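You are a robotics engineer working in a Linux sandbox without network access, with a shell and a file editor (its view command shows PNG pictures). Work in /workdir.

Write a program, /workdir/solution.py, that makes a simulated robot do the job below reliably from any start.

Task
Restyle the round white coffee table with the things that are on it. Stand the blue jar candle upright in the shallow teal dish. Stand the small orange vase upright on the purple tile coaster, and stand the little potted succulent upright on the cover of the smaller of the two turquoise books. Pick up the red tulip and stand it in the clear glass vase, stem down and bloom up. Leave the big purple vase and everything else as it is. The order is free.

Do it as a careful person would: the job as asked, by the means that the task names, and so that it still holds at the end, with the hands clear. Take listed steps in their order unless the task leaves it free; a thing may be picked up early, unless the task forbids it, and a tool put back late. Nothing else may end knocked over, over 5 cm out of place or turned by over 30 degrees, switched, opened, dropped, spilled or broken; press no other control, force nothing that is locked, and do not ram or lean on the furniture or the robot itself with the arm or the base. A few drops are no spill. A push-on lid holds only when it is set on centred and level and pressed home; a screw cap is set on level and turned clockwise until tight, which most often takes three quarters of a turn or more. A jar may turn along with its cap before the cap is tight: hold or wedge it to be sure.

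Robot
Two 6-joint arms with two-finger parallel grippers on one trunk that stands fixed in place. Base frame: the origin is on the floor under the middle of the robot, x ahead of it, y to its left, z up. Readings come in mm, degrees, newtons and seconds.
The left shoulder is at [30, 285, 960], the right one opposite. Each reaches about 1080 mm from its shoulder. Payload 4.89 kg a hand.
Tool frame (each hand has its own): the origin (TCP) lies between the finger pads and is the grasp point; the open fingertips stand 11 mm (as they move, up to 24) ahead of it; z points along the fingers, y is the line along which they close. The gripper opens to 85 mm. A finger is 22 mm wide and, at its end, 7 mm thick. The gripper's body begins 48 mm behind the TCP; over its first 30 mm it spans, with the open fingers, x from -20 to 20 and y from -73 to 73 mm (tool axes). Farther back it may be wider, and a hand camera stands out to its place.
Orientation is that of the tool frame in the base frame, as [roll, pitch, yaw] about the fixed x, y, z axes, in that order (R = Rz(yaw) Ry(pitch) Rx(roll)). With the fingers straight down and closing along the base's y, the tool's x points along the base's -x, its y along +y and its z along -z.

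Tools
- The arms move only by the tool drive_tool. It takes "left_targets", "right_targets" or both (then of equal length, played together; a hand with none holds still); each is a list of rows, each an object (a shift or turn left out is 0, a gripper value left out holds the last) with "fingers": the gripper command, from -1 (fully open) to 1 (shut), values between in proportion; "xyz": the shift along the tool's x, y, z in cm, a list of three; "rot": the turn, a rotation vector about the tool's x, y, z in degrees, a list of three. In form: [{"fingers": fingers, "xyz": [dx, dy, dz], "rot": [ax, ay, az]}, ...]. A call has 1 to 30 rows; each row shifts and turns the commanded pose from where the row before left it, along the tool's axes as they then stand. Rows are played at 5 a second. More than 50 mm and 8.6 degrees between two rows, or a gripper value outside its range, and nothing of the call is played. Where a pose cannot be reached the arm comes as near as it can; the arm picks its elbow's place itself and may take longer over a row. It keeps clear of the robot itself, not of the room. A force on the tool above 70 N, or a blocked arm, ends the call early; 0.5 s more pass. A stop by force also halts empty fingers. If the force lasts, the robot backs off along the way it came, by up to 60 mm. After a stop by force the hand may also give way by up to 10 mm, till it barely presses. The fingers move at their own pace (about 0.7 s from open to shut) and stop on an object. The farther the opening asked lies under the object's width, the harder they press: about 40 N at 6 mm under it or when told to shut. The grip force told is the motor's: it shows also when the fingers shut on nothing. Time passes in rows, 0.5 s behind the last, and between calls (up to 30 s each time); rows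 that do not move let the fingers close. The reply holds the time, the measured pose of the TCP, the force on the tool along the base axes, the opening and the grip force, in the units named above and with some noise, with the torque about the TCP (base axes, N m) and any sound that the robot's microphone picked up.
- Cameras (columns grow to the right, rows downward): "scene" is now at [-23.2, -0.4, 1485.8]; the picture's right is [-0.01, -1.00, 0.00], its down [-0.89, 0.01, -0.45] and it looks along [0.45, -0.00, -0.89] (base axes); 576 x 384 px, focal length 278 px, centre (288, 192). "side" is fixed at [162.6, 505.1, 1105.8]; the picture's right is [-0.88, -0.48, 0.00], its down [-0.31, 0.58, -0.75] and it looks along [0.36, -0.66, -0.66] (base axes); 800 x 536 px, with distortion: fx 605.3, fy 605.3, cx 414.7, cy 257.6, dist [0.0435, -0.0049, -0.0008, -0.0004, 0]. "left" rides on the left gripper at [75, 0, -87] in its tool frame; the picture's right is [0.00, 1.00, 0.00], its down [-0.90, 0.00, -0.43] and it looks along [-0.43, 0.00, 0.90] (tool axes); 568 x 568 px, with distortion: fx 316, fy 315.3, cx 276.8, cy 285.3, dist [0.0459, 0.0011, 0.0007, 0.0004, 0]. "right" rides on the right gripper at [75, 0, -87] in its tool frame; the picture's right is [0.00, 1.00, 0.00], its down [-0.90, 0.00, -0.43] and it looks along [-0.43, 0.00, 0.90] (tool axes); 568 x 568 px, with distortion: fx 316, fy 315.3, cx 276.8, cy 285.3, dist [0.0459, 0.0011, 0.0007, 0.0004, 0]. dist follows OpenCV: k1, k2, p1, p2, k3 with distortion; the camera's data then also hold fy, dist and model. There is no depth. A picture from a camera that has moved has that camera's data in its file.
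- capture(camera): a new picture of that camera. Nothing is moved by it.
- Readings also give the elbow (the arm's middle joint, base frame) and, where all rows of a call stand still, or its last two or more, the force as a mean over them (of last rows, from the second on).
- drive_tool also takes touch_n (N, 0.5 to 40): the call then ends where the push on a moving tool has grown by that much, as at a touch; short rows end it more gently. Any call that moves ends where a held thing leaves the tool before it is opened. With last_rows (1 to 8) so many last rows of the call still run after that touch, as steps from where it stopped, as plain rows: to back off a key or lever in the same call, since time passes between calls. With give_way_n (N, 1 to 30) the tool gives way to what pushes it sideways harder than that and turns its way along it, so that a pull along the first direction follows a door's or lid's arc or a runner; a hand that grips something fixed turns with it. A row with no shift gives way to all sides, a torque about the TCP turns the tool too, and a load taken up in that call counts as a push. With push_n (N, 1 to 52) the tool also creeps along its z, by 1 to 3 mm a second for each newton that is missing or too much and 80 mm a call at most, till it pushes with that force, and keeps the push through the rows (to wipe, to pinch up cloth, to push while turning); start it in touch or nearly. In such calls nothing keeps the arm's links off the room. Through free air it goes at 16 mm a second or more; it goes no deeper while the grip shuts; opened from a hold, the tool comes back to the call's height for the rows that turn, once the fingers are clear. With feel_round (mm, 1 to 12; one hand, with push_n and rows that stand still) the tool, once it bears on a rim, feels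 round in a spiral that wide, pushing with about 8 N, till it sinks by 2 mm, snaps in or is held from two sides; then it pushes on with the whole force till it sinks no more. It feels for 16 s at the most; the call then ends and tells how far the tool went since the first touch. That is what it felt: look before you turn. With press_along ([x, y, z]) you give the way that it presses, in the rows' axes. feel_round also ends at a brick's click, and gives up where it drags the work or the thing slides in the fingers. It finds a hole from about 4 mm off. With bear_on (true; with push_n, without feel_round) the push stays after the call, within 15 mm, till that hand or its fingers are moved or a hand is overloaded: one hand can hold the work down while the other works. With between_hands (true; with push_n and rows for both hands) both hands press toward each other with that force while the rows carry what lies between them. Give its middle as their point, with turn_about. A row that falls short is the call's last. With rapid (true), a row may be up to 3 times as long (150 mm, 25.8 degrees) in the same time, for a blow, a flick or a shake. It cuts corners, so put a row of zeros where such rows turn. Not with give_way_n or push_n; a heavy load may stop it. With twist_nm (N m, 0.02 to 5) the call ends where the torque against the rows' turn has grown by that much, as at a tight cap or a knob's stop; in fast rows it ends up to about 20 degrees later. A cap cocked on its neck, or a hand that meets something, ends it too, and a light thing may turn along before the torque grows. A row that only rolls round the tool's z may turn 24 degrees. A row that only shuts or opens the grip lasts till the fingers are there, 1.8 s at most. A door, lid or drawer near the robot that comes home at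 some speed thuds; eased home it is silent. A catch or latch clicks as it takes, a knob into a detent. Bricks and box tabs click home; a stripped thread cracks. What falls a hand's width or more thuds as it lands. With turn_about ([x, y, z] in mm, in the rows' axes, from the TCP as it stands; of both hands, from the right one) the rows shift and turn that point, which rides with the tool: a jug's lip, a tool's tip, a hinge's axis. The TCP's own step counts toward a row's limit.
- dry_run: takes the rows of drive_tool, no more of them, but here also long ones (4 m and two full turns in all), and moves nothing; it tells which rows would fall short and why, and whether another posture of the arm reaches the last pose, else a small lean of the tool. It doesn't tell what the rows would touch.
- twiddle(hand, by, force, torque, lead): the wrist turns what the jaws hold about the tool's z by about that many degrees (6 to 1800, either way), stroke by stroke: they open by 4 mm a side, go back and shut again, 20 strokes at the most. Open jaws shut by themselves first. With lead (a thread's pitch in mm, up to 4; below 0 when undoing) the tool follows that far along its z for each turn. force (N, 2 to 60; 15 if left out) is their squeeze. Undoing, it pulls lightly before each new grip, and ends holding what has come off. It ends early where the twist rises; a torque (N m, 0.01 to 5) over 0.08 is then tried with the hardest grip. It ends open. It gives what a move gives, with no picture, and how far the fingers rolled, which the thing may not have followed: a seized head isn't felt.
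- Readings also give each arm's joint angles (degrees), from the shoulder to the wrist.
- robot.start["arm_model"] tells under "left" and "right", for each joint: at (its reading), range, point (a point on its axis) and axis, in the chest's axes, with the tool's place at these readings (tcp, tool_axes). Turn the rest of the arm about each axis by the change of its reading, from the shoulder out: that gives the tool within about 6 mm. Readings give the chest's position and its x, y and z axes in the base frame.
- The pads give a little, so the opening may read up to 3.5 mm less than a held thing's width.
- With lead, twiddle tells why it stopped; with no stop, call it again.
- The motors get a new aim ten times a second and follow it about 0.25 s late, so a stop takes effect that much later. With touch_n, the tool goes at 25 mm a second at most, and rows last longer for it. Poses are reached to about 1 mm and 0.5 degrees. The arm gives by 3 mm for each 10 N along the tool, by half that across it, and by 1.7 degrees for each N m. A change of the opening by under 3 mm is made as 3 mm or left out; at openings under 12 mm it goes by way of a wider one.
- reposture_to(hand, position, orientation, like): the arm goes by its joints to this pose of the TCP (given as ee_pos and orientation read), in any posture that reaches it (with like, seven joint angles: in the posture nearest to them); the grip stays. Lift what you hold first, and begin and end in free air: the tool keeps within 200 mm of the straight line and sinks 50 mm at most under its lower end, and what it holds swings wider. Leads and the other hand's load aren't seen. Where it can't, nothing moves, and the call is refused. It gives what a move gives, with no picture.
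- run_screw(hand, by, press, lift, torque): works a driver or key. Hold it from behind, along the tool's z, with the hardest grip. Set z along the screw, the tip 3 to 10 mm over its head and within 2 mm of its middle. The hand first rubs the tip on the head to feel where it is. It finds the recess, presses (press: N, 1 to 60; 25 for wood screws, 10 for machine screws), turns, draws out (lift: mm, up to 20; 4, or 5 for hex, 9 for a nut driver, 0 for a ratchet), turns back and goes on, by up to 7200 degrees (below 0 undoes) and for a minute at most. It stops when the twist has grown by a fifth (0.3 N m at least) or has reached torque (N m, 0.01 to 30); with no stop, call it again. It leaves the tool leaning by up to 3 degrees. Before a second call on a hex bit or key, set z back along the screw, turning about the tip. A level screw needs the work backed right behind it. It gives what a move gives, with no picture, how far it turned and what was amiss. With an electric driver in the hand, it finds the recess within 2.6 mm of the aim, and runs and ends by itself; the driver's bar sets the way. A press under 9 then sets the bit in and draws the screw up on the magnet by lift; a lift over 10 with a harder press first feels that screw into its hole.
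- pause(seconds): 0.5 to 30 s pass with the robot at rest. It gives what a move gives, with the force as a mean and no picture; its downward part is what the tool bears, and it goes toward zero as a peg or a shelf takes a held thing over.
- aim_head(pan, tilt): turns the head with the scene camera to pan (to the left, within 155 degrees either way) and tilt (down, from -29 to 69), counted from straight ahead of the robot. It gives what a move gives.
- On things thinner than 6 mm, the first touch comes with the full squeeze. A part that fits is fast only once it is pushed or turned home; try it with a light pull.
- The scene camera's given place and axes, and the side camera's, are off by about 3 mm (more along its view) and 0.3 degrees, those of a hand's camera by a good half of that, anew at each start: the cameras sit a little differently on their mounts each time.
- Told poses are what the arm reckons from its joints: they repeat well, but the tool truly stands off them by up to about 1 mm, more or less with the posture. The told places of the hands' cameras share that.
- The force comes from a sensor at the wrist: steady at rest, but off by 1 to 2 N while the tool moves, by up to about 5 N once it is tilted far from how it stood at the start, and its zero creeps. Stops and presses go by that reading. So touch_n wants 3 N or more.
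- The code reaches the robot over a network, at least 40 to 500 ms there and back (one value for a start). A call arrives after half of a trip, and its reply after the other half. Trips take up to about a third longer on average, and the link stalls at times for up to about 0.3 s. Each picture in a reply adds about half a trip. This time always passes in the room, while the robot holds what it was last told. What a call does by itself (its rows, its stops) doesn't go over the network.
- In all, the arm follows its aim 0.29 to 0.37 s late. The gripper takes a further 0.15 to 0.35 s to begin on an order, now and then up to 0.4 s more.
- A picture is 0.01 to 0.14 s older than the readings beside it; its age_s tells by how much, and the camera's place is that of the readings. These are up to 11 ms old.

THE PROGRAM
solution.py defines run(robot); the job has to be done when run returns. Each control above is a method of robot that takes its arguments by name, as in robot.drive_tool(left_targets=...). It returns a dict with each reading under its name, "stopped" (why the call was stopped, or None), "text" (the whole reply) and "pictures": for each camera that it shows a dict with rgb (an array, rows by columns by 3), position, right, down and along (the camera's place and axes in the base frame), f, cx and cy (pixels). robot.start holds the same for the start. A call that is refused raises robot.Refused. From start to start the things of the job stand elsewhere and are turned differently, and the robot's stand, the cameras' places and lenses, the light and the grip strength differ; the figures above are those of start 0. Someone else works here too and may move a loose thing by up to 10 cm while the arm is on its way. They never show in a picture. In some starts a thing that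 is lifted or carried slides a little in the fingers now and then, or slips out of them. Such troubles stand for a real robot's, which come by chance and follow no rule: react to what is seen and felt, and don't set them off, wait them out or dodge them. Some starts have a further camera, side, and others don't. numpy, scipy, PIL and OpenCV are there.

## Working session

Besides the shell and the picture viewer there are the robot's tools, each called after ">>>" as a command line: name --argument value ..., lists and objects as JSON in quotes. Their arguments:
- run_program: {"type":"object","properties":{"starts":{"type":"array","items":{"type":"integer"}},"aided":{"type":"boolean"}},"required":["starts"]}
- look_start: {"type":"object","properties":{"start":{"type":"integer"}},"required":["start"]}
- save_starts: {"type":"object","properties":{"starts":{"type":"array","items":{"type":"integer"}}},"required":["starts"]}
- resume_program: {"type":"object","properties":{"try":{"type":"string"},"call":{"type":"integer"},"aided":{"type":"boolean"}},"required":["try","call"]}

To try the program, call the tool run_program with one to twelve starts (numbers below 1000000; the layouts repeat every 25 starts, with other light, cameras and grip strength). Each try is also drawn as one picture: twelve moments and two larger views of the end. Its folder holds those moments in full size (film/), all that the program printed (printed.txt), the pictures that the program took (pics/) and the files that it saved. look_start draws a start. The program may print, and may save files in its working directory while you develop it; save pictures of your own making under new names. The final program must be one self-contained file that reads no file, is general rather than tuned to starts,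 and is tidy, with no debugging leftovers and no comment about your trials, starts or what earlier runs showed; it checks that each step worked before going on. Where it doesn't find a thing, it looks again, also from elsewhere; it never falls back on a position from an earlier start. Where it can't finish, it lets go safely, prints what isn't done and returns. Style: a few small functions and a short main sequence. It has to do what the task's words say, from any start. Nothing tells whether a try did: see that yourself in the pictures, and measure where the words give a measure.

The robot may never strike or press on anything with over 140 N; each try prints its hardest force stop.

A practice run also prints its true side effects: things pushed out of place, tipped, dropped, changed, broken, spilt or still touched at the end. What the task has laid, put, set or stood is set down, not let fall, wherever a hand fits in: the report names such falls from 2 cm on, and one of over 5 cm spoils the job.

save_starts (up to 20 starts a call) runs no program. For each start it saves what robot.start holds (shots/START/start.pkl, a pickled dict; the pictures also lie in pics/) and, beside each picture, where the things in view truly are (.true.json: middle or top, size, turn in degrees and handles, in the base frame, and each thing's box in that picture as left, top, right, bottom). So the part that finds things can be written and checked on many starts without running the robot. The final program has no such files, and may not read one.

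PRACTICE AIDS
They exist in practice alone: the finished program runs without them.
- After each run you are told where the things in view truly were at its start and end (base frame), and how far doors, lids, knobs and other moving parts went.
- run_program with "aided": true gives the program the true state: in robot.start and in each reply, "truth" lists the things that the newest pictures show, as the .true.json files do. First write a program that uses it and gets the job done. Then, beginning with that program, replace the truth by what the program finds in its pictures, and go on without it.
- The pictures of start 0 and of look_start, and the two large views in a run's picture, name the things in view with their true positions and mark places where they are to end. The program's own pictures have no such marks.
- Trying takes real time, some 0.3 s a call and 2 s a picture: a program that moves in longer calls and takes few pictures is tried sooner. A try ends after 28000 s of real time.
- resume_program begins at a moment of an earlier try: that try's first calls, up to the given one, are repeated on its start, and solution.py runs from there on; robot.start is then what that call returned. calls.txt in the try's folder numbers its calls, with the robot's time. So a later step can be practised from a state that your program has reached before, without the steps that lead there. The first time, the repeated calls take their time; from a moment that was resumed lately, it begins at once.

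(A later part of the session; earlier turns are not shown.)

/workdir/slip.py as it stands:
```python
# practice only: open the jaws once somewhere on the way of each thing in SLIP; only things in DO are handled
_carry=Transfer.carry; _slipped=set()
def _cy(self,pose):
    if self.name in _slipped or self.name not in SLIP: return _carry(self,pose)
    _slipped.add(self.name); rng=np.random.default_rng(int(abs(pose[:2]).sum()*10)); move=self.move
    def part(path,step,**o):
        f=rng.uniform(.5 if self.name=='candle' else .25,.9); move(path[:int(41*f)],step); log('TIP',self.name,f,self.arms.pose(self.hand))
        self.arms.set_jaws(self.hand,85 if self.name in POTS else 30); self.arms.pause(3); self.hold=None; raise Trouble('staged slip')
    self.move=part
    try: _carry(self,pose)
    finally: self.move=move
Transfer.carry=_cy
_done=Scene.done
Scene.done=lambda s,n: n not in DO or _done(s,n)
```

```bash
cd /workdir && cat src/10_head.py src/20_plan.py src/42_bot.py
```

```text
"""Restyle the coffee table: vase on coaster, candle in dish, succulent on book, tulip in glass.

Lengths are in mm and angles in degrees. A tool pose is [x, y, z, yaw, pitch]: the jaws always
close level, yaw is the heading (the hand camera trails behind it) and pitch swings the fingers
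from straight down toward that heading.
"""
import copy

import cv2
import numpy as np
from scipy.spatial.transform import Rotation

TABLE_Z, TABLE_RADIUS = 402.0, 375.0
SIDE = {'left': 1, 'right': -1}
UP = np.array([0.0, 0.0, 1.0])
# A hand camera in its tool's frame: its place, and the picture's right, down and view direction.
CAMERA_PLACE = np.array([75.0, 0.0, -87.0])
CAMERA_AXES = np.array([[0.0, 1.0, 0.0], [-0.9028, 0.0, -0.43], [-0.43, 0.0, 0.9028]])


class Trouble(Exception):
    """A step did not work out."""


def wrap(angle):
    return (angle + 180) % 360 - 180


def heading(yaw):
    return np.stack([np.cos(np.radians(yaw)), np.sin(np.radians(yaw)), np.zeros_like(yaw)], -1)


def length(v):
    return np.linalg.norm(v, axis=-1)


# ---------------------------------------------------------------- keeping clear of things

# Upright things as stacks of discs: (from height, to height, radius).
STACKS = {
    'orange vase': [(0, 66, 43), (66, 96, 32)],
    'candle': [(0, 85, 38)],
    'succulent': [(0, 80, 43), (80, 105, 28)],
    'dish': [(0, 31, 72)],
    'coaster': [(0, 12, 54)],
    'glass': [(0, 150, 47), (150, 220, 55)],
    'purple vase': [(0, 100, 62), (100, 232, 85), (232, 300, 30)],
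}
# Balls that cover the gripper and its camera, in the tool frame: (x, y, z, radius).
FINGER_BALLS = [(0, s * y, z, r) for s in (-1, 1) for y, z, r in ((46, 2, 12), (53, -20, 15))]
HAND_BALLS = [(0, -54, -52, 24), (0, 54, -52, 24), (0, -35, -82, 30), (0, 35, -82, 30),
              (0, 0, -115, 46), (0, 0, -160, 46), (0, 0, -205, 46), (0, 0, -262, 52),
              (78, 0, -95, 32), (50, 0, -120, 28)]


def tool_axes(pose):
    """The tool's x, y and z axes as the rows of a matrix."""
    ahead, pitch = heading(pose[..., 3]), np.radians(pose[..., 4:5])
    x = -np.cos(pitch) * ahead - np.sin(pitch) * UP
    z = np.sin(pitch) * ahead - np.cos(pitch) * UP
    return np.stack([x, np.cross(z, x), z], -2)


def shifted(pose, back=0.0, up=0.0):
    """The pose drawn back along the fingers and raised."""
    pose = np.array(pose, float)
    pose[..., :3] += up * UP - back * tool_axes(pose)[..., 2, :]
    return pose


def arm_balls(hand, pose):
    """Centres of balls along wrist and forearm, and the margin to the joints' limits."""
    x, y, z = np.moveaxis(tool_axes(pose), -2, 0)
    base, offset = np.array([60.0, 420.0 * SIDE[hand], 960.0]), -134.0 * SIDE[hand]
    wrist = pose[..., :3] - 242 * z - base
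    radius = np.maximum(length(wrist[..., :2]), 140)
    pan = np.degrees(np.arctan2(wrist[..., 1], wrist[..., 0]) - np.arcsin(offset / radius))
    out, across = heading(pan), heading(pan + 90)
    link = np.cross(z, across)
    bend = length(link)
    link /= bend[..., None] + 1e-9
    knuckle = wrist - 100 * link
    cuff = knuckle - offset * across
    span = length(cuff)
    rise = (np.arctan2(cuff[..., 2], (cuff * out).sum(-1))
            + np.arccos(np.clip((425 ** 2 + span ** 2 - 392 ** 2) / (850 * span), -1, 1)))
    elbow = 425 * (np.cos(rise)[..., None] * out + np.sin(rise)[..., None] * UP)
    roll = np.degrees(np.arctan2((y * link).sum(-1), -(x * link).sum(-1)))
    margin = np.min([810 - span, radius - 190, 3 * (172 - abs(roll)), 200 * (bend - 0.3)], 0)
    points = [wrist, knuckle, knuckle - 20 * link, (knuckle + cuff) / 2]
    points += [cuff + t * (elbow - cuff) for t in (0, 0.2, 0.4, 0.6)]
    return np.stack(points, -2) + base, margin


def block(centre, z0, z1, radius=0.0, half=(0.0, 0.0), yaw=0.0):
    """An upright box with rounded corners; a disc when it has only a radius."""
    return [centre[0], centre[1], yaw, half[0], half[1], radius, z0, z1]


def distance(points, blocks):
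    """How far each point is from the nearest block; below zero inside one."""
    px, py, pz = np.moveaxis(points.astype(np.float32), -1, 0)
    nearest = np.full(px.shape, 1e4, np.float32)
    for cx, cy, yaw, hx, hy, radius, z0, z1 in np.array(blocks, np.float32):
        c, s, dx, dy = np.cos(np.radians(yaw)), np.sin(np.radians(yaw)), px - cx, py - cy
        u, v = abs(c * dx + s * dy) - hx, abs(c * dy - s * dx) - hy
        flat = np.sqrt(np.maximum(u, 0) ** 2 + np.maximum(v, 0) ** 2) - radius
        flat += np.minimum(np.maximum(u, v), 0)
        tall = np.maximum(z0 - pz, pz - z1)
        outside = np.sqrt(np.maximum(flat, 0) ** 2 + np.maximum(tall, 0) ** 2)
        nearest = np.minimum(nearest, outside + np.minimum(np.maximum(flat, tall), 0))
    return nearest


def clearance(hand, pose, blocks, extra=FINGER_BALLS):
    """The least gap between the blocks and the arm, with `extra` balls riding on the tool."""
    balls = np.array(HAND_BALLS + list(extra), float)
    arm, margin = arm_balls(hand, pose)
    points = np.concatenate([pose[..., None, :3] + balls[:, :3] @ tool_axes(pose), arm], -2)
    radii = np.concatenate([balls[:, 3], np.full(arm.shape[-2], 56)])
    return np.minimum((distance(points, blocks) - radii).min(-1), margin)


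def unwound(hand, pose):
    """The same pose with its yaw on the turn that the wrist's last joint can reach."""
    pose = np.array(pose, float)
    facing = np.degrees(np.arctan2(pose[..., 1] - 420 * SIDE[hand], pose[..., 0] - 60))
    facing = facing + 12 * SIDE[hand]
    pose[..., 3] = facing + wrap(pose[..., 3] - facing)
    return pose


def find_path(hand, start, end, blocks, extra=FINGER_BALLS, keep_level=False):
    """A short smooth path with room to spare, by the cross-entropy method.

    With keep_level the pitch goes straight from start to end and the path stays low.
    """
    t = np.linspace(0, 1, 41)[:, None]
    line, waves = start + (end - start) * t, np.sin(np.pi * t * np.arange(1, 6))
    at_ends = clearance(hand, line[[0, -1]], blocks, extra)
    wanted = np.minimum(35, np.minimum(at_ends[0] + 250 * t, at_ends[1] + 250 * (1 - t)))[:, 0]
    if (clearance(hand, line, blocks, extra) >= wanted - 2).all():
        return line
    rng = np.random.default_rng(0)
    for width in (1.0, 1.6, 0.5, 2.2):
        spread = width * np.array([90, 90, 90, 35, 0 if keep_level else 15]) / np.arange(1, 6)[:, None]
        elite = np.zeros((2, 5, 5))
        elite[1, 0, 2] = 200
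        for _ in range(30):
            fresh = elite.mean(0) + spread * rng.normal(size=(110, 5, 5))
            weights = np.concatenate([elite, fresh])
            paths = line + waves @ weights
            gaps = clearance(hand, paths, blocks, extra)
            cost = (length(np.diff(paths, axis=1) * [1, 1, 1, 1.5, 2]).sum(1)
                    + 0.3 * (np.maximum(wanted - gaps, 0) ** 2).sum(1)
                    + 1.5 * keep_level * paths[..., 2].mean(1))
            order = np.argsort(cost)[:14]
            elite = weights[order]
            spread = 0.6 * spread + 0.4 * elite.std(0)
        if (gaps[order[0]] >= np.minimum(wanted - 4, 10)).all():
            return paths[order[0]]
    raise Trouble('no free way for the %s hand' % hand)


# ---------------------------------------------------------------- the robot

class Arms:
    """The robot's hands and cameras, its last readings, and what each hand was last told."""

    def __init__(self, robot):
        self.robot, self.reply, self.white = robot, robot.start, {}
        self.aim = {hand: self.frame(hand) for hand in SIDE}
        self.side_shift = {hand: off_centre(robot.start['pictures'][hand]) for hand in SIDE}

    def frame(self, hand):
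        turn = Rotation.from_euler('xyz', self.reply[hand + '_orientation'], degrees=True)
        return np.array(self.reply[hand + '_ee_pos'], float), turn

    def pose(self, hand, frame=None):
        position, turn = frame or self.frame(hand)
        x, y, z = turn.as_matrix().T
        yaw, pitch = np.degrees([np.arctan2(-y[0], y[1]), np.arctan2(-x[2], -z[2])])
        return unwound(hand, [*position, yaw, pitch])

    def width(self, hand):
        return self.reply[hand + '_gripper_width']

    def follow(self, hand, path, step=40.0, **options):
        """Drive along the poses in rows of about `step` mm; tells why it stopped, if it did."""
        path = np.vstack([self.pose(hand, self.aim[hand]), path])
        path[:, 3] = np.unwrap(path[:, 3], period=360)
        moves = np.diff(path, axis=0)
        effort = np.maximum(length(moves[:, :3]) / step, length(moves[:, 3:]) / min(7, step / 4))
        marks = np.concatenate([[0], np.cumsum(effort + 1e-6)])
        stops = np.linspace(0, marks[-1], int(marks[-1]) + 2)[1:]
        poses = np.stack([np.interp(stops, marks, column) for column in path.T], -1)
        for first in range(0, len(poses), 30):
            rows = [self.row(hand, pose) for pose in poses[first:first + 30]]
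            try:
                self.reply = self.robot.drive_tool(**{hand + '_targets': rows}, **options)
            except self.robot.Refused as refusal:
                self.aim[hand] = self.frame(hand)
                return str(refusal)
            if not self.reply['stopped'] and length(self.frame(hand)[0] - self.aim[hand][0]) > 8:
                return 'the %s arm fell short' % hand
            self.aim[hand] = self.frame(hand)
            if self.reply['stopped']:
                return self.reply['stopped']
        return None

    def row(self, hand, pose):
        position, turn = self.aim[hand]
        new_turn = Rotation.from_matrix(tool_axes(pose).T)
        self.aim[hand] = pose[:3], new_turn
        return {'xyz': (turn.inv().apply(pose[:3] - position) / 10).tolist(),
                'rot': (turn.inv() * new_turn).as_rotvec(degrees=True).tolist()}

    def set_jaws(self, hand, opening):
        self.reply = self.robot.drive_tool(**{hand + '_targets': [{'fingers': 1 - opening / 42.5}]})

    def pause(self, seconds):
        self.reply = self.robot.pause(seconds=seconds)

    def look(self, *cameras):
        """New views from these cameras, with the robot's own parts left out of account."""
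        views = []
        for camera in cameras:
            picture = self.robot.capture(camera=camera)['pictures'][camera]
            if camera in SIDE:
                position, turn = self.frame(camera)
                eye = position + turn.apply(CAMERA_PLACE + [0, self.side_shift[camera], 0])
                axes = turn.apply(CAMERA_AXES)
            else:
                eye = np.array(picture['position'], float)
                axes = np.array([picture[axis] for axis in ('right', 'down', 'along')], float)
            view = View(picture, eye, axes, self.white.setdefault(camera, colour_cast(picture)))
            views.append(view.behind(part for hand in SIDE for part in self.parts(hand, hand != camera)))
        return views

    def parts(self, hand, whole):
        """Convex shapes that cover the fingers and the palm, or the whole forearm too."""
        position, turn = self.frame(hand)
        half, reach = self.width(hand) / 2, 0.15 * (85 - self.width(hand))
        shapes = [cuboid([-30, 22], [-45, 45], [-75, -48])]
        for side in (-1, 1):
            shapes.append(cuboid([-12, 12], side * (half + np.array([-1, 13])), [reach - 28, reach + 12]))
            shapes.append(np.vstack([cuboid([-20, 20], side * (half + np.array([2, 22])), [reach - 24]),
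                                     cuboid([-20, 20], [12 * side, 72 * side], [-62])]))
        shapes = [position + turn.apply(shape) for shape in shapes]
        if whole:
            ball = lathe([(-0.95, 0.3), (-0.5, 0.87), (0, 1), (0.5, 0.87), (0.95, 0.3)], 0)
            shapes += [position + turn.apply(spot) + radius * ball for *spot, radius in HAND_BALLS[2:]]
            shapes += [spot + 56 * ball for spot in arm_balls(hand, self.pose(hand))[0]]
        return shapes
```

```bash
cd /workdir && cat src/40_vision.py src/45_scene.py
```

```text
# ---------------------------------------------------------------- seeing

def lathe(profile, middle):
    """Points on a turned shape, from (height, radius) pairs."""
    around = heading(np.arange(0, 360, 12.0))
    return np.vstack([radius * around + (height - middle) * UP for height, radius in profile])


def cuboid(x, y, z):
    return np.array(np.meshgrid(x, y, z), float).reshape(3, -1).T


def strand(corners, count):
    """Points along a line through (x, z) corners."""
    x, z = np.array(corners, float).T
    along = np.linspace(z[0], z[-1], count)
    return np.stack([np.interp(along, z, x), np.zeros(count), along], -1)


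# Colours as ranges of hue, saturation and value.
COLOURS = {
    'orange': ((8, 33), (0.25, 2), (0.18, 2)), 'red': ((-14, 13), (0.38, 2), (0.2, 2)),
    'violet': ((222, 268), (0.13, 2), (0.1, 2)), 'purple': ((268, 312), (0.3, 2), (0.1, 2)),
    'teal': ((174, 192), (0.33, 2), (0.25, 2)), 'cover': ((189, 208), (0.42, 2), (0.25, 2)),
    'blue': ((184, 212), (0.14, 0.56), (0.3, 2)), 'green': ((68, 118), (0.27, 2), (0.15, 2)),
    'sage': ((112, 182), (0.1, 0.6), (-1, 0.62)), 'white': ((-200, 200), (-1, 0.19), (0.36, 2)),
    'brown': ((-20, 24), (0.3, 2), (-1, 0.43)),
}
EGG = [(1, 17), (10, 29), (20, 36.2), (30, 40.2), (41, 42.1), (52, 41.7), (64, 38.6), (76, 33.1),
       (86, 26.3), (96.5, 15)]
POT = [(0, 32), (6, 35), (40, 40.7), (65.3, 41.3)]
BLOOM = [(121, 4), (128, 13), (146, 18), (162, 16.5), (174, 11)]
# The tulip's axis runs along the top of its stem; the rest of the stem curves away from it.
STEM = [(43, -177), (28, -128), (16, -80), (7, -30), (1, 19), (0, 70), (0, 120)]
LEAVES = [(-4, -2), (-18, 47), (-26, 96)], [(12, 26), (25, 53), (33, 79)]
# Each thing is a list of parts around its middle: (kind, colour, weight, points). An 'area' is a
# convex patch of that colour, a 'mouth' is such a patch that shows only from above, 'dots' lie on the
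# colour, and the outline of an 'edge' or a 'line' only has to show as a step or as a thin stroke.
MODELS = {
    'table': [('area', 'white', 1, lathe([(0, TABLE_RADIUS)], 0))],
    'purple vase': [('area', 'purple', 1, lathe([(0, 41), (150, 79), (185, 85), (212, 76),
                                                 (238, 35)], 138))],
    'big book': [('area', 'cover', 1, cuboid([-147.5, 147.5], [-112.5, 112.5], [17]))],
    'book': [('dots', 'cover', 0.3, cuboid([-115, -40, 40, 115], [-80, 80], [9])),
             ('edge', None, 2, cuboid([-125, 125], [-90, 90], [9])),
             ('edge', None, 1, cuboid([-125, 125], [-90, 90], [-9, 9]))],
    'dish': [('area', 'teal', 1, lathe([(18, 68), (30, 71)], 15.5))],
    'coaster': [('area', 'violet', 2, lathe([(0, 53.5), (12, 53.5)], 6)),
                ('area', 'red', 0.5, lathe([(12, 16)], 6))],
    'glass': [('line', None, 2, lathe([(219, 53.5)], 110)),
              ('line', None, 1, lathe([(0, 42), (140, 44)], 110))],
    'orange vase': [('area', 'orange', 1, lathe(EGG, 48)), ('edge', None, 1, lathe(EGG, 48)),
                    ('mouth', 'brown', 0.4, lathe([(96, 13)], 48))],
    'candle': [('area', 'blue', 2, lathe([(1, 35.3), (85, 38)], 42.5)),
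               ('edge', None, 1, lathe([(85, 34)], 42.5))],
    'succulent': [('area', 'sage', 1, lathe([(66, 30), (73, 34), (88, 21), (102, 7)], 52.5)),
                  ('edge', None, 2, lathe(POT, 52.5))],
    'bloom': [('area', 'red', 1, lathe(BLOOM, 150))],
    'tulip': [('area', 'red', 1, lathe(BLOOM, 0) @ [[1, 0, 0], [0, 1, 0], [-0.14, 0, 1]] + [16, 0, 0]),
              ('dots', 'green', 2, strand(STEM, 40)),
              ('dots', 'green', 0.4, np.vstack([strand(leaf, 8) for leaf in LEAVES]))],
}


def band(values, low, high, soft):
    return np.clip(np.minimum(values - low, high - values) / soft + 0.5, 0, 1)


class View:
    """One picture, freed of distortion, with the camera's place and what the robot hides."""

    def __init__(self, picture, eye, axes, white=1.0):
        self.eye, self.axes, self.layers = eye, axes, {}
        self.focal = np.array([picture['f'], picture.get('fy', picture['f'])])
        self.centre = np.array([picture['cx'], picture['cy']]) - 0.5
        matrix = np.vstack([np.column_stack([np.diag(self.focal), self.centre]), UP])
        lens = np.array(picture.get('dist', np.zeros(5)), float)
        self.rgb = (cv2.undistort(picture['rgb'], matrix, lens) / (255 * white)).astype(np.float32)
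        filled = cv2.undistort(np.ones(self.rgb.shape[:2], np.float32), matrix, lens)
        self.open = cv2.erode(filled, np.ones((9, 9)), borderValue=0)

    def project(self, points):
        local = (points - self.eye) @ self.axes.T
        return local[..., :2] / np.maximum(local[..., 2:], 5) * self.focal + self.centre

    def scale(self, point):
        """Pixels to the millimetre at that point."""
        return self.focal[0] / length(point - self.eye)

    def hide(self, points):
        """Leave the convex shape with these corners out of account."""
        points = points[(points - self.eye) @ self.axes[2] > 10]
        if len(points):
            cv2.fillConvexPoly(self.open, cv2.convexHull(self.project(points).astype(np.int32)), 0)

    def behind(self, shapes):
        """A copy of the view with these convex shapes hidden."""
        view = copy.copy(self)
        view.open = self.open.copy()
        for points in shapes:
            view.hide(points)
        return view

    def layer(self, colour, blur):
        """How much each pixel is of that colour (the picture itself for None), blurred."""
        if (colour, blur) not in self.layers:
            if blur:
                image = cv2.GaussianBlur(self.layer(colour, 0), (0, 0), blur)
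            elif colour is None:
                image = self.rgb
            else:
                hsv = cv2.cvtColor(cv2.GaussianBlur(self.rgb, (0, 0), 0.6), cv2.COLOR_RGB2HSV)
                (low, high), saturation, value = COLOURS[colour]
                image = (band(abs(wrap(hsv[..., 0] - (low + high) / 2)), -9, (high - low) / 2, 4)
                         * band(hsv[..., 1], *saturation, 0.1) * band(hsv[..., 2], *value, 0.12))
            self.layers[colour, blur] = image
        return self.layers[colour, blur]


def sample(image, pixels):
    return cv2.remap(image, pixels.astype(np.float32), None, cv2.INTER_LINEAR)


def colour_cast(picture):
    """The tint that a camera gives to white things, such as the table."""
    pixels = picture['rgb'].reshape(-1, 3).astype(float)
    top = pixels.max(1)
    pixels = np.vstack([pixels[(90 < top) & (top < 250) & (pixels.min(1) > 0.72 * top)], np.ones(3)])
    return np.median(pixels / pixels.mean(1, keepdims=True), 0)


def off_centre(picture):
    """How far a hand camera truly sits to the side, from the mirror line of the open fingers."""
    view = View(picture, CAMERA_PLACE, CAMERA_AXES)
    sides = np.broadcast_arrays(11.0, np.arange(-620, 621) / 10, np.arange(-28.0, 10)[:, None])
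    grey = sample(np.sqrt(view.layer(None, 0.8).mean(-1)), view.project(np.stack(sides, -1)))
    slope = np.tanh(150 * np.gradient(grey, axis=1))
    middles, finger = np.arange(560, 681), np.arange(380, 550)
    likeness = [-(slope[:, middle + finger] * slope[:, middle - finger]).mean() for middle in middles]
    return (620 - middles[np.argmax(likeness)]) / 10


def outline(pixels, count=48):
    """Evenly spaced points, with outward normals, on the convex hull of each set of pixels."""
    ways = heading(np.arange(0, 360, 7.5))[:, :2].astype(np.float32)
    rows = np.arange(len(pixels))[:, None]
    corners = pixels[rows, (ways @ pixels.astype(np.float32).transpose(0, 2, 1)).argmax(-1)]
    sides = np.roll(corners, -1, 1) - corners
    sizes = length(sides) + 1e-6
    ends = np.cumsum(sizes, 1)
    marks = ends[:, -1:] * (np.arange(count) + 0.5) / count
    k = (ends[:, None, :] < marks[:, :, None]).sum(-1)
    along = sides[rows, k] / sizes[rows, k, None]
    points = corners[rows, k] + along * (marks - ends[rows, k] + sizes[rows, k])[..., None]
    return points, along[..., ::-1] * [1, -1]


def ridge(image, points, across):
    """How much each point stands out from both of its neighbours, from 0 to 1."""
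    on = sample(image, points)
    height = ((on - sample(image, points + across)) * (on - sample(image, points - across))).sum(-1)
    height = np.sqrt(np.maximum(height, 0))
    return height / (height + 0.05)


def part_evidence(view, kind, colour, pixels, blur):
    """How well the picture bears out a part at each of its test points, and those points."""
    if kind == 'dots':
        share = sample(view.layer(colour, blur), pixels)
        return share / (share + 0.5), pixels
    points, normals = outline(pixels)
    if kind == 'line':
        image = view.layer(None, 0.8)
        return ridge(image, points, 3 * normals) - ridge(image, points, 3 * normals[..., ::-1] * [1, -1]), points
    inner, outer = points - 1.2 * blur * normals, points + 1.2 * blur * normals
    step = length(sample(view.layer(None, blur), inner) - sample(view.layer(None, blur), outer))
    edge = step / (step + 0.1)
    if kind == 'edge':
        return edge, points
    layer, core = view.layer(colour, blur), 0.65 * points + 0.35 * points.mean(1, keepdims=True)
    inside = sample(layer, inner)
    return 0.6 * (inside - sample(layer, outer)) + 0.25 * sample(layer, core) + 0.4 * edge * inside, points


def turn_of(pose):
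    return Rotation.from_euler('xyz', pose[..., 3:], degrees=True).as_matrix()


def axis_of(pose):
    return turn_of(pose)[..., 2]


def placed(points, pose):
    """A thing's own points in the base frame; its pose is [x, y, z, roll, pitch, yaw]."""
    return pose[..., None, :3] + points @ np.swapaxes(turn_of(pose), -1, -2)


def match(views, name, poses, grain):
    """How well the thing fits the pictures at each pose, from 0 to about 1.

    A view counts the more the larger it shows the thing, up to a limit.
    """
    scales = [view.scale(poses[:, :3].mean(0)) for view in views]
    trusts = np.minimum(scales, 100 / max(length(part[3]).max() for part in MODELS[name]))
    score = 0
    for kind, colour, weight, points in MODELS[name]:
        points, total, seen = placed(points, poses), 0, 0.1 * trusts.max()
        for view, scale, trust in zip(views, scales, trusts):
            blur = max(grain, 2.5 * (kind == 'dots')) * scale
            blur = float(0.8 * 2 ** np.round(np.log2(max(blur / 0.8, 1))))
            evidence, pixels = part_evidence(view, kind, colour, view.project(points), blur)
            if kind == 'mouth':
                facing = (axis_of(poses) * (view.eye - poses[:, :3])).sum(1) * scale / view.focal[0]
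                evidence = evidence * (facing > 0.1)[:, None] + 0.2 * band(facing, -2, 0.5, 0.3)[:, None]
            visible = trust * sample(view.open, pixels)
            total, seen = total + (evidence * visible).mean(1), seen + visible.mean(1)
        score = score + weight * total / seen
    return score / sum(part[2] for part in MODELS[name])


def tint(views, name, poses):
    """A quick measure of how much of the thing's colours the pictures show at each pose."""
    total = np.zeros(len(poses))
    for kind, colour, weight, points in MODELS[name]:
        few = points[np.linspace(0, len(points) - 1, 12).astype(int)]
        few = placed((few + points.mean(0)) / 2 if kind == 'area' else few, poses)
        for view in views if colour else []:
            total += weight * sample(view.layer(colour, 3.2), view.project(few)).mean(1)
    return total


def in_batches(score, poses):
    return np.concatenate([score(part) for part in np.array_split(poses, len(poses) // 2000 + 1)])


def refine(views, name, pose, steps):
    """The best pose near this one, by the cross-entropy method, and how well it fits.

    The pose may change along each row of `steps`, by about as much as that row is long.
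    """
    rng, steps = np.random.default_rng(0), steps[steps.any(1)]
    best, covariance = np.zeros(len(steps)), np.eye(len(steps))
    for grain in (4, 3, 3, 3, 1.5, 1.5, 1.5, 0.7, 0.7, 0.7):
        trials = np.vstack([best, rng.multivariate_normal(best, covariance, 30 * len(steps))])
        elite = trials[np.argsort(-match(views, name, pose + trials @ steps, grain))[:len(trials) // 7]]
        best = (elite[0] + elite.mean(0)) / 2
        covariance = 0.35 * covariance + 0.9 * np.cov(elite.T)
    pose = pose + best @ steps
    return pose, match(views, name, pose[None], 0.7)[0]


def search(views, name, guesses, steps):
    """Refine the few best of many guessed poses."""
    if name != 'glass':
        colours = in_batches(lambda part: tint(views, name, part), guesses)
        guesses = guesses[np.argsort(-colours)[:9000 if 'book' in name else 1500]]
    scores, results = in_batches(lambda part: match(views, name, part, 4), guesses), []
    for _ in range(3):
        top = guesses[scores.argmax()]
        results.append(refine(views, name, top, steps))
        scores[length(guesses[:, :3] - top[:3]) + length(wrap(guesses[:, 3:] - top[3:])) < 25] = -1
    return max(results, key=lambda result: result[1])


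def grid(centre, radius, step, z, turns=((0, 0, 0),)):
    """Poses on a level disc, with each of the given turns."""
    steps = np.arange(-(radius // step), radius // step + 1) * step
    spots = cuboid(steps, steps, [0])
    spots = spots[length(spots) <= radius] + [centre[0], centre[1], z]
    return np.vstack([np.hstack([spots, np.tile(turn, (len(spots), 1))]) for turn in turns])


# ---------------------------------------------------------------- the things on the table

# For each thing, those that carry others first: half its height, and the fit that shows it is there.
THINGS = {
    'table': (0, 0.25), 'purple vase': (138, 0.25), 'big book': (17, 0.25), 'book': (9, 0.42),
    'dish': (15.5, 0.25), 'coaster': (6, 0.22), 'glass': (110, 0.17), 'orange vase': (48, 0.32),
    'candle': (42.5, 0.3), 'succulent': (52.5, 0.3), 'tulip': (178, 0.3),
}
BOOKS = {'big book': (147.5, 112.5), 'book': (125, 90)}
# How far over its middle a thing carries another, and how far inside its edge that one has to stand.
SEATS = {'table': (0, 80), 'big book': (17, 42), 'book': (9, 42), 'coaster': (6, 32), 'dish': (-9.5, 56),
         'glass': (-98, 0)}
# A thing on its side: its tilts, and the height of its middle.
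LYING = {'orange vase': ([-58, -88, -115], 44), 'candle': ([-65, -88], 37), 'succulent': ([-79, -95], 44),
         'tulip': ([-87, 87], 19)}
# The sofa and the chair, from the table's middle: (x, y, half length, half width, height).
FURNITURE = [(400, 900, 1000, 495, 430), (-545, 900, 85, 505, 620), (400, 1100, 900, 440, 720),
             (-300, -1100, 400, 400, 680)]
POTS = ('orange vase', 'candle', 'succulent')
GOALS = {'orange vase': 'coaster', 'candle': 'dish', 'succulent': 'book', 'tulip': 'glass'}


def foot_of(name):
    """The point on which a thing stands, in its own frame."""
    return np.array([STEM[0][0] * (name == 'tulip'), 0, -THINGS[name][0]])


def upright(pose):
    return axis_of(pose)[2] > 0.9


def freedom(name, lying):
    """The ways in which a thing's pose can differ; a tipped pot may lean on something."""
    tipped = lying and name in POTS
    return np.diag([1, 1, 0.7 * tipped, 1.2 * tipped, 0, 0.75 * (lying or name in BOOKS)])


class Scene:
    """Where the things are, as far as the pictures have shown."""

    def __init__(self):
        self.at, self.missing, self.lifted, self.seated = {}, [], set(), set()

    def shape(self, name):
        """Blocks that cover the thing."""
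        pose, middle = self.at[name], THINGS.get(name, [0])[0]
        if name == 'table':
            return [block(pose, 0, TABLE_Z, TABLE_RADIUS)] + [block(pose[:2] + (x, y), 0, top, half=half)
                                                              for x, y, *half, top in FURNITURE]
        if name == 'bloom':
            return [block(self.at['glass'], pose[2] - 140, pose[2] + 35, 20 + length(pose[:2] - self.at['glass'][:2]))]
        if name in BOOKS:
            return [block(pose, TABLE_Z, pose[2] + middle, 0, BOOKS[name], pose[5])]
        if not upright(pose) or name == 'tulip':
            foot, top = placed(np.array([foot_of(name), middle * UP]), pose)
            yaw = np.degrees(np.arctan2(top[1] - foot[1], top[0] - foot[0]))
            return [block((foot + top) / 2, TABLE_Z, pose[2] + LYING[name][1], 42, (middle - 35, 0), yaw)]
        blocks = [block(pose, pose[2] - middle + low, pose[2] - middle + high, radius)
                  for low, high, radius in STACKS[name]]
        if name == 'purple vase':
            blocks.append(block(pose[:2] + [3, 22], 700, 950, 40, (40, 140)))
        return blocks

    def obstacles(self, hand, without=None):
        """Blocks for all the things, the robot's trunk and the other hand at its rest."""
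        blocks = [block((40, 0), 760, 800, half=(125, 600)), block((0, 0), 0, 800, 100),
                  block((410, -455 * SIDE[hand]), 820, 1400, 160)]
        return blocks + [part for name in self.at if name != without for part in self.shape(name)]

    def inside(self, name, spots):
        """How far each spot lies inside the thing's edge, seen from above."""
        return -distance(spots[..., :3], [self.shape(name)[0][:6] + [-1e4, 1e4]])

    def floor(self, name, spots):
        """The height of what would carry the thing at each spot."""
        height = np.full(spots.shape[:-1], TABLE_Z)
        for base in ('big book', 'book', 'coaster', 'dish') if name in POTS else ('big book',) * (name == 'book'):
            if base in self.at:
                height = np.where(self.inside(base, spots) > 0, self.seat(base)[2], height)
        return height

    def fit(self, name, views, centre, radius, lying):
        """The thing's best pose around that centre, standing or lying, and how well it fits."""
        height, turns, step = THINGS[name][0], [(0, 0, 0)], {'table': 20, 'glass': 5}.get(name, 8)
        if name in BOOKS:
            turns, step = [(0, 0, yaw) for yaw in range(0, 180, 6)], 9
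        elif lying:
            (tilts, height), step = LYING[name], 11
            turns = [(tilt, 0, yaw) for tilt in tilts for yaw in range(0, 360, 20 if name in POTS else 8)]
        guesses = grid(centre, radius, step, height, turns)
        guesses[:, 2] += self.floor(name, guesses)
        return search(views, name, guesses, step / 2 * freedom(name, lying))

    def find(self, name, views, anywhere=False):
        """Look for the thing at and near its last place, or anywhere; tells whether it is seen.

        It counts as moved or tipped only if that fits the pictures clearly better.
        """
        last, best, score = self.at.get(name), None, THINGS[name][1]
        regions = [(self.at['table'], TABLE_RADIUS - 25)] if anywhere and 'table' in self.at else []
        stances = [name == 'tulip'] + [True] * (name in POTS)
        if name == 'table':
            regions = [((700, 0), 450)]
        elif name == 'book' and 'big book' in self.at:
            regions = [(self.at['big book'], 110)]
        if last is not None:
            views = [view.behind(self.in_front(name, view)) for view in views]
            regions.insert(0, (last, 125))
            stances = stances if anywhere else [not upright(last)]
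        if last is not None and name not in self.lifted:
            pose, fit = refine(views, name, last, 2 * freedom(name, not upright(last)))
            if fit + 0.05 > score:
                best, score = pose, fit + 0.05
        for centre, radius in regions:
            for lying in stances:
                tipped, (pose, fit) = lying and name in POTS, self.fit(name, views, centre, radius, lying)
                if fit - 0.04 * tipped > score and not (tipped and upright(pose)):
                    best, score = pose, fit - 0.04 * tipped
            if best is not None and (name not in POTS or upright(best)):
                break
        if best is not None:
            self.at[name] = best
            self.lifted.discard(name)
        return best is not None

    def in_front(self, name, view):
        """Convex shapes that cover the things between the camera and that thing."""
        shapes, reach = [], length(self.at[name][:3] - view.eye) + 20
        for other in {*GOALS, 'purple vase'} & set(self.at) - {name}:
            if length(self.at[other][:3] - view.eye) < reach:
                for kind, _, _, points in MODELS[other]:
                    points = placed(points, self.at[other])
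                    shapes += list(points[:, None] + cuboid(*[[-7, 7]] * 3)) if kind == 'dots' else [points]
        return shapes

    def find_bloom(self, views):
        """Tell whether the tulip's bloom stands over the glass, as high as its stem is long."""
        self.at.pop('bloom', None)
        if 'glass' in self.at:
            guesses = np.vstack([grid(self.at['glass'], 130, 10, TABLE_Z + z) for z in (310, 325, 340)])
            pose, score = search(views, 'bloom', guesses, np.diag([5, 5, 5, 8, 8, 0]))
            if score > 0.3 and 295 < pose[2] - TABLE_Z < 360:
                self.at['bloom'] = pose
                self.at.pop('tulip', None)
        return 'bloom' in self.at

    def seat(self, name):
        """The middle of the face on which the thing carries another."""
        return self.at[name][:3] + SEATS[name][0] * UP

    def stands_on(self, name, base):
        """Whether the thing stands upright on that base, well inside its edge."""
        foot = placed(foot_of(name)[None], self.at[name])[0]
        return (upright(self.at[name]) and self.inside(base, foot) > SEATS[base][1]
                and abs(foot[2] - self.seat(base)[2]) < THINGS[name][0] / 5)

    def done(self, name):
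        """Whether the thing is seen in its place; a pot that only fell there has yet to be seated."""
        if name in self.missing or GOALS[name] in self.missing:
            return False
        return 'bloom' in self.at if name == 'tulip' else name in self.seated and self.stands_on(name, GOALS[name])
```

```bash
cd /workdir && cat src/50_task.py; cat src/dev.py src/slip.py 2>/dev/null; cat ed.py
```

```text
# ---------------------------------------------------------------- the job

# Grips on a standing thing: (merit, pitch, how far short of its axis, height over its foot).
GRIPS = {
    'orange vase': [(8, 45, 2, 46), (6, 35, 3, 47), (4, -35, -3, 47), (6, -45, -2, 46), (-6, 20, 1, 50)],
    'candle': [(3, 0, 0, 55), (4, 15, 0, 55), (4, 30, 0, 56), (-15, 45, 0, 61), (0, -15, 0, 55),
               (0, -30, 0, 56), (-18, -45, 0, 61)],
    'succulent': [(8, 45, 0, 55), (5, 53, 0, 53), (5, 35, 0, 57), (0, 20, 0, 60), (-3, 0, 0, 60), (3, -35, 0, 57),
                  (6, -45, 0, 55), (6, -60, 0, 50)],
    'tulip': [(4, 55, 6, 276), (0, 45, 6, 276), (0, 65, 6, 276), (-8, 75, 6, 276)],
}
# A thing that has tipped over can also be taken at pitches of 60, 75, 90, 105 and 120, at these heights.
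STEEP = {'orange vase': (44, 43, 43, 43, 43), 'candle': (61, 58, 58, 40, 28), 'succulent': (50, 52, 55, 45, 33)}
# The jaws' opening on the way in, and the least and most that they read when they hold the thing.
JAWS = {'orange vase': (85, 79, 86), 'candle': (85, 70, 79), 'succulent': (85, 78, 86), 'tulip': (24, 2, 14)}
# Stations on the way to a grip: (back along the fingers, up).
APPROACH = [(90, 60), (90, 0), (45, 0), (0, 0)]
# Places from which the left hand sees the table; the first is where it rests.
LOOKOUTS = [(450, 400, 900, -55, 27), (420, 170, 960, -20, 20), (540, 520, 900, -80, 27)]
# How often a thing is tried before the others have their turn, and how often in all.
IN_A_ROW, TRIES = 3, 6
COMPASS = np.arange(-180.0, 180, 10)


def lookout(hand, index=0):
    return np.array(LOOKOUTS[index], float) * [1, SIDE[hand], 1, SIDE[hand], 1]


def attempt(step, *arguments):
    try:
        step(*arguments)
    except Trouble as trouble:
        print('Trouble:', trouble)


def survey(arms, scene):
    """Find all the things, and look from elsewhere too while one is missing."""
    def seek(names):
        return [name for name in names if not (name == 'tulip' and scene.find_bloom(views))
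                and not scene.find(name, views, anywhere=True)]

    views = arms.look('scene', *SIDE)
    scene.missing = seek(THINGS)
    for hand, index in [(hand, index) for index in (1, 2) for hand in SIDE]:
        if scene.missing:
            attempt(rest, arms, scene)
            attempt(travel, arms, scene, hand, lookout(hand, index))
            views += arms.look(hand)
            scene.missing = seek(scene.missing)
    attempt(rest, arms, scene)


def travel(arms, scene, hand, pose):
    """Bring an empty hand to the pose, round all that is in the way."""
    if length(arms.pose(hand) - pose) > 3:
        stop = arms.follow(hand, find_path(hand, arms.pose(hand), pose, scene.obstacles(hand)))
        if stop:
            raise Trouble(stop)


def rest(arms, scene, hands=SIDE):
    """Bring these hands to their rests and open them."""
    for hand in hands:
        travel(arms, scene, hand, lookout(hand))
        if arms.width(hand) < 80:
            arms.set_jaws(hand, 85)


def grips(name, pose):
    steep = zip(range(60, 121, 15), () if upright(pose) else STEEP.get(name, ()))
    return GRIPS[name] + [(-pitch / 3, way * pitch, 0, height) for pitch, height in steep for way in (-1, 1)]


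def stance(pose, grip):
    """The headings from which level jaws can close across a thing's axis, and its lean toward them."""
    (x, y, z), way = axis_of(pose), np.copysign(1, grip[1])
    if z > 0.98:
        return COMPASS, 0.0
    return np.degrees([np.arctan2(way * y, way * x)]), way * np.degrees(np.arccos(z))


def grip_poses(name, middle, grip, yaws, lean):
    """The tool poses that hold a thing with that grip, one for each heading toward which it may lean."""
    _, pitch, short, height = grip
    ahead, cos, sin = heading(yaws), np.cos(np.radians(lean)), np.sin(np.radians(lean))
    points = middle + (height - THINGS[name][0]) * (cos * UP + sin * ahead) - short * (cos * ahead - sin * UP)
    return np.column_stack([points, yaws, np.full(len(yaws), pitch - lean)])


def hover(name, pose):
    """The pose over a goal from which a load can sink straight into it."""
    return shifted(pose, up=255 if name == 'tulip' else 60)


def glance(name, pose):
    """The same, tilted where that is needed for the hand camera to see the goal."""
    return hover(name, pose) - [0, 0, 0, 0, 30 * (name == 'tulip')]


class Transfer:
    """One attempt to bring one thing to its goal."""

    def __init__(self, arms, scene, name, tries):
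        self.arms, self.scene, self.name, self.goal = arms, scene, name, GOALS[name]
        # Later tries choose their grip more at random and make do with less room.
        self.rng, self.whim, self.room = np.random.default_rng(tries), 4.0 * tries, -1.5 * tries
        self.hand = self.grip = self.pick = self.place = self.offset = self.hold = None
        self.gripped = False

    def spot(self, offset):
        """The place for the thing's foot, that far off the goal's middle."""
        return self.scene.seat(self.goal) + offset

    def choose(self):
        """Choose a way to the goal or, if no hand has one, to a free place on the table near it."""
        self.goal, offsets = GOALS[self.name], [(0, 0, 0)]
        if self.goal == 'book':
            offsets += [(x, y, 0) for x, y in ((-15, 0), (-30, 0), (-25, -20), (-25, 20))]
        offsets = self.free(np.array(offsets, float), 38)
        ways = list(self.ways(offsets, np.zeros(3)))
        if len(offsets) and not ways and self.name in POTS:
            wish, self.goal = self.spot(0) - self.scene.at['table'][:3], 'table'
            offsets = self.free(grid((0, 0), TABLE_RADIUS - 110, 50, 0)[:, :3], 50)
            ways = list(self.ways(offsets, wish)) or list(self.ways(offsets, (-120, 120, 0), lying=True))
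        if not ways:
            raise Trouble('there is no room to take it or to set it down')
        self.hand, self.grip, self.offset, self.pick, self.place = max(ways, key=lambda way: way[0])[1:]

    def free(self, offsets, room):
        """Those spots on the goal that have so much room around them."""
        others = [part for other in self.scene.at if other not in (self.name, self.goal)
                  for part in self.scene.shape(other)]
        level = self.spot(0)[2] + 5
        others = [part[:6] + [0, 1e4] for part in others if part[6] < level + 100 and part[7] > level]
        return offsets[distance(self.spot(offsets), others) > room]

    def ways(self, offsets, wish, lying=False):
        """For each hand, grip and spot, the two headings that leave most room at both ends."""
        name, start = self.name, self.scene.at[self.name]
        for hand, grip in [(hand, grip) for hand in SIDE for grip in grips(name, start)]:
            blocks, (yaws, lean) = self.scene.obstacles(hand, name), stance(start, grip)
            picks = unwound(hand, grip_poses(name, start[:3], grip, yaws, lean))
            stations = [shifted(picks, *station) for station in APPROACH + [(0, 40)]]
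            before = np.minimum(clearance(hand, np.array(stations), blocks).min(0), 30)[:, None]
            for offset in offsets if before.max() > self.room else []:
                end = self.spot(offset) + (LYING[name][1] if lying else THINGS[name][0]) * UP
                places = unwound(hand, grip_poses(name, end, grip, COMPASS, lean * lying))
                # Where it is laid down there also has to be room for the grip that will stand it up.
                visits = [places] + [places + [0, 0, 0, 0, np.copysign(45, lean) - grip[1]]] * lying
                stations = [shifted(poses, *station) for poses in visits for station in APPROACH]
                stations += [hover(name, places), glance(name, places)]
                after = np.minimum(clearance(hand, np.array(stations), blocks).min(0), 30)
                least = np.minimum(before, after)
                merit = before + after + 2 * np.minimum(least, 15) - 0.03 * abs(picks[:, None, 3] - places[:, 3])
                i, j = np.unravel_index(np.where(least > self.room, merit, -1e3).argmax(), merit.shape)
                if least[i, j] > self.room:
                    liking = (grip[0] - 0.4 * length(offset - wish) + 0.01 * SIDE[hand] * (start[1] + end[1])
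                              + self.whim * self.rng.normal())
                    yield merit[i, j] + liking, hand, grip, offset, picks[i], places[j]

    def close_in(self):
        """Bring the open jaws round the thing, steered by the hand camera; tells whether they are."""
        arms, scene, hand, name = self.arms, self.scene, self.hand, self.name
        cameras = ['scene', *SIDE] if name in POTS and not upright(scene.at[name]) else [hand]
        for index, station in enumerate(APPROACH[:-1]):
            if not scene.find(name, arms.look(*cameras)):
                break
            yaws, lean = stance(scene.at[name], self.grip)
            turns = wrap(yaws - self.pick[3])
            aim = grip_poses(name, scene.at[name][:3], self.grip, self.pick[3] + turns, lean)[abs(turns).argmin()]
            if length(aim - self.pick) > (20 if index < 2 else 12):
                break
            self.pick, onward = aim, shifted(aim, *APPROACH[index + 1])
            arms.follow(hand, [shifted(aim, *station), onward], step=4 if index == 2 else 10, touch_n=5)
            if length(arms.pose(hand)[:3] - onward[:3]) > 5:
                break
        else:
            if match(arms.look(hand), name, scene.at[name][None], 3)[0] > 0.3:
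                return True
        arms.follow(hand, [shifted(self.pick, *station) for station in APPROACH[index::-1]], step=12)
        return False

    def take(self):
        """Go to the thing, wherever it is by now, and shut the jaws on it."""
        arms, scene, name = self.arms, self.scene, self.name
        opening, least, most = JAWS[name]
        for _ in range(3):
            self.choose()
            rest(arms, scene, set(SIDE) - {self.hand})
            travel(arms, scene, self.hand, shifted(self.pick, *APPROACH[0]))
            arms.set_jaws(self.hand, opening)
            if self.close_in():
                break
            if not scene.find(name, arms.look('scene', *SIDE), anywhere=True):
                raise Trouble('it is not to be seen')
        else:
            raise Trouble('the jaws could not be brought round it')
        self.gripped = True
        scene.seated.discard(name)
        arms.set_jaws(self.hand, 0)
        if not least < arms.width(self.hand) < most:
            raise Trouble('the jaws did not close on it as they should')
        self.note_hold(scene.at[name])
        self.hold[0][1] = 0

    def note_hold(self, pose):
        position, turn = self.arms.frame(self.hand)
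        self.hold = turn.inv().apply(pose[:3] - position), turn.inv().as_matrix() @ turn_of(pose)
        self.scene.at[self.name] = pose
        self.scene.lifted.add(self.name)

    def held_pose(self, twist=(0, 0, 0)):
        """The pose of the load if it sits as last seen, but for a twist about the tool's axes."""
        position, turn = self.arms.frame(self.hand)
        turn = turn * Rotation.from_rotvec(twist, degrees=True)
        angles = Rotation.from_matrix(turn.as_matrix() @ self.hold[1]).as_euler('xyz', degrees=True)
        return np.r_[position + turn.apply(self.hold[0]), angles]

    def check_hold(self, views):
        """See how the thing now sits in the jaws; tells how far it has slid."""
        expected = self.held_pose()
        if self.name == 'tulip':
            guesses = np.array([self.held_pose([0, swing, 0]) for swing in range(-30, 31, 2)])
            steps = [wrap(self.held_pose(twist) - expected) for twist in ([0, 1, 0], 4 * self.hold[1][:, 2])]
        else:
            sink, ahead = np.r_[-UP, 0, 0, 0], np.r_[heading(self.arms.pose(self.hand)[3]), 0, 0, 0]
            guesses, steps = expected + np.outer(np.arange(-4, 44, 4), sink), [3 * sink, 0.7 * ahead]
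        pose, score = search(views, self.name, guesses, np.array(steps))
        needed = match(views, self.name, expected[None], 0.7)[0] + 0.03 + 0.0025 * length(pose[:3] - expected[:3])
        self.note_hold(pose if score > max(needed, 0.25) else expected)
        return length(self.scene.at[self.name][:3] - expected[:3])

    def move(self, path, step, **options):
        """Move with the load; tells whether a touch ended the move."""
        stop = self.arms.follow(self.hand, path, step, **options)
        if stop:
            self.arms.pause(1)
        if self.arms.width(self.hand) < 0.6 * JAWS[self.name][1]:
            self.hold = None
            raise Trouble('it slipped out of the jaws')
        if stop and not options:
            raise Trouble(stop)
        return bool(stop)

    def carry(self, pose):
        """Bring the load to the pose, low over the table and round all that is in the way."""
        middle, turn = self.hold
        spots, radius = np.outer([30 - THINGS[self.name][0], 10], UP), 42
        if self.name == 'tulip':
            spots, radius = np.vstack([strand(STEM, 7), 155 * UP]), 22
        balls = FINGER_BALLS + [(*(middle + turn @ spot), radius) for spot in spots]
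        blocks = self.scene.obstacles(self.hand, self.name)
        self.move(find_path(self.hand, self.arms.pose(self.hand), pose, blocks, balls, True), 25)

    def standing(self, spot, yaw):
        """The tool pose in which the load stands upright, with its foot and its axis about that spot."""
        middle, turn = self.hold
        pose = np.array([0, 0, 0, yaw, np.degrees(np.arctan2(-turn[0, 2], -turn[2, 2]))])
        pose[:3] = spot - (middle + turn @ (foot_of(self.name) * [0.5, 1, 1])) @ tool_axes(pose)
        return pose

    def lower(self, pose):
        """Sink toward the pose until the load is felt to rest on something."""
        return (self.move([shifted(pose, up=12)], 5, touch_n=5)
                or self.move([shifted(pose, up=-12)], 1.5, touch_n=3.5))

    def look_at_goal(self):
        views = self.arms.look('scene', *SIDE)
        self.check_hold(views)
        return self.scene.find(self.goal, views)

    def deliver(self):
        """Carry the load over its goal, wherever that is by now, and set it down there."""
        name = self.name
        for _ in range(4):
            pose = self.standing(self.spot(self.offset), self.place[3])
            if clearance(self.hand, pose, self.scene.obstacles(self.hand, name)) < self.room - 8:
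                raise Trouble('there is no room for the hand at the %s' % self.goal)
            self.carry(glance(name, pose))
            if not self.look_at_goal():
                raise Trouble('the %s is not to be seen' % self.goal)
            aim = self.standing(self.spot(self.offset), self.place[3])
            if length(aim[:2] - pose[:2]) > 25:
                continue
            self.move([hover(name, aim)], 15)
            touched = self.lower(aim)
            self.look_at_goal()
            if touched and self.scene.stands_on(name, self.goal):
                self.scene.seated.add(name)
                self.hold = None
                return
            self.move([hover(name, aim)], 15)
        raise Trouble('it did not come to rest on the %s' % self.goal)

    def set_down(self, pose):
        """Set the load down by touch, with the tool at about that pose."""
        if length(self.arms.pose(self.hand) - pose) > 50:
            self.carry(shifted(pose, up=50))
        self.move([shifted(pose, up=-40)], 1.5, touch_n=3.5)
        self.note_hold(self.held_pose())
        self.hold = None

    def withdraw(self):
        """Open the hand and draw it back as far as there is room."""
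        self.arms.set_jaws(self.hand, 85)
        here, blocks = self.arms.pose(self.hand), self.scene.obstacles(self.hand, self.name)
        for back, up in APPROACH[-2::-1]:
            if clearance(self.hand, shifted(here, back, up), blocks) < self.room - 3:
                break
            if self.arms.follow(self.hand, [shifted(here, back, up)], 6 if back < 50 else 20):
                break

    def perform(self):
        self.take()
        self.move([shifted(self.arms.pose(self.hand), up=40)], 10)
        if self.check_hold(self.arms.look('scene', *SIDE)) > (18 if self.name in POTS else 45):
            raise Trouble('it has slid too far in the jaws')
        if self.goal == 'table':
            self.set_down(self.place)
        else:
            self.deliver()

    def finish(self):
        """Let go safely, whatever has happened, and bring the hands to their rests."""
        if self.hold:
            try:
                self.set_down(self.pick)
            except Trouble:
                if self.hold:
                    here = self.arms.pose(self.hand)
                    self.arms.follow(self.hand, [shifted(here, up=TABLE_Z - here[2])], 3, touch_n=4)
        if self.gripped:
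            self.withdraw()
        rest(self.arms, self.scene)


def run(robot):
    arms, scene, tries = Arms(robot), Scene(), dict.fromkeys(GOALS, 0)
    for hand in SIDE:
        arms.follow(hand, [lookout(hand)])
    while True:
        survey(arms, scene)
        undone = [name for name in GOALS if not scene.done(name)]
        name = min(undone, key=lambda name: tries[name] // IN_A_ROW, default=None)
        if name is None or tries[name] >= TRIES:
            break
        if not {name, GOALS[name]} & set(scene.missing) and {'table', 'purple vase', 'glass'} <= set(scene.at):
            transfer = Transfer(arms, scene, name, tries[name])
            print('Taking the', name)
            attempt(transfer.perform)
            attempt(transfer.finish)
        tries[name] += 1
    print('Not done: ' + ', '.join(undone) if undone else 'All four things stand in their places.')
def sub(p,a,b):
    p={'H':'src/10_head.py','P':'src/20_plan.py','V':'src/40_vision.py','B':'src/42_bot.py','S':'src/45_scene.py','T':'src/50_task.py'}.get(p,p)
    s=open(p).read(); assert s.count(a)==1,(p,a,s.count(a)); open(p,'w').write(s.replace(a,b))
```

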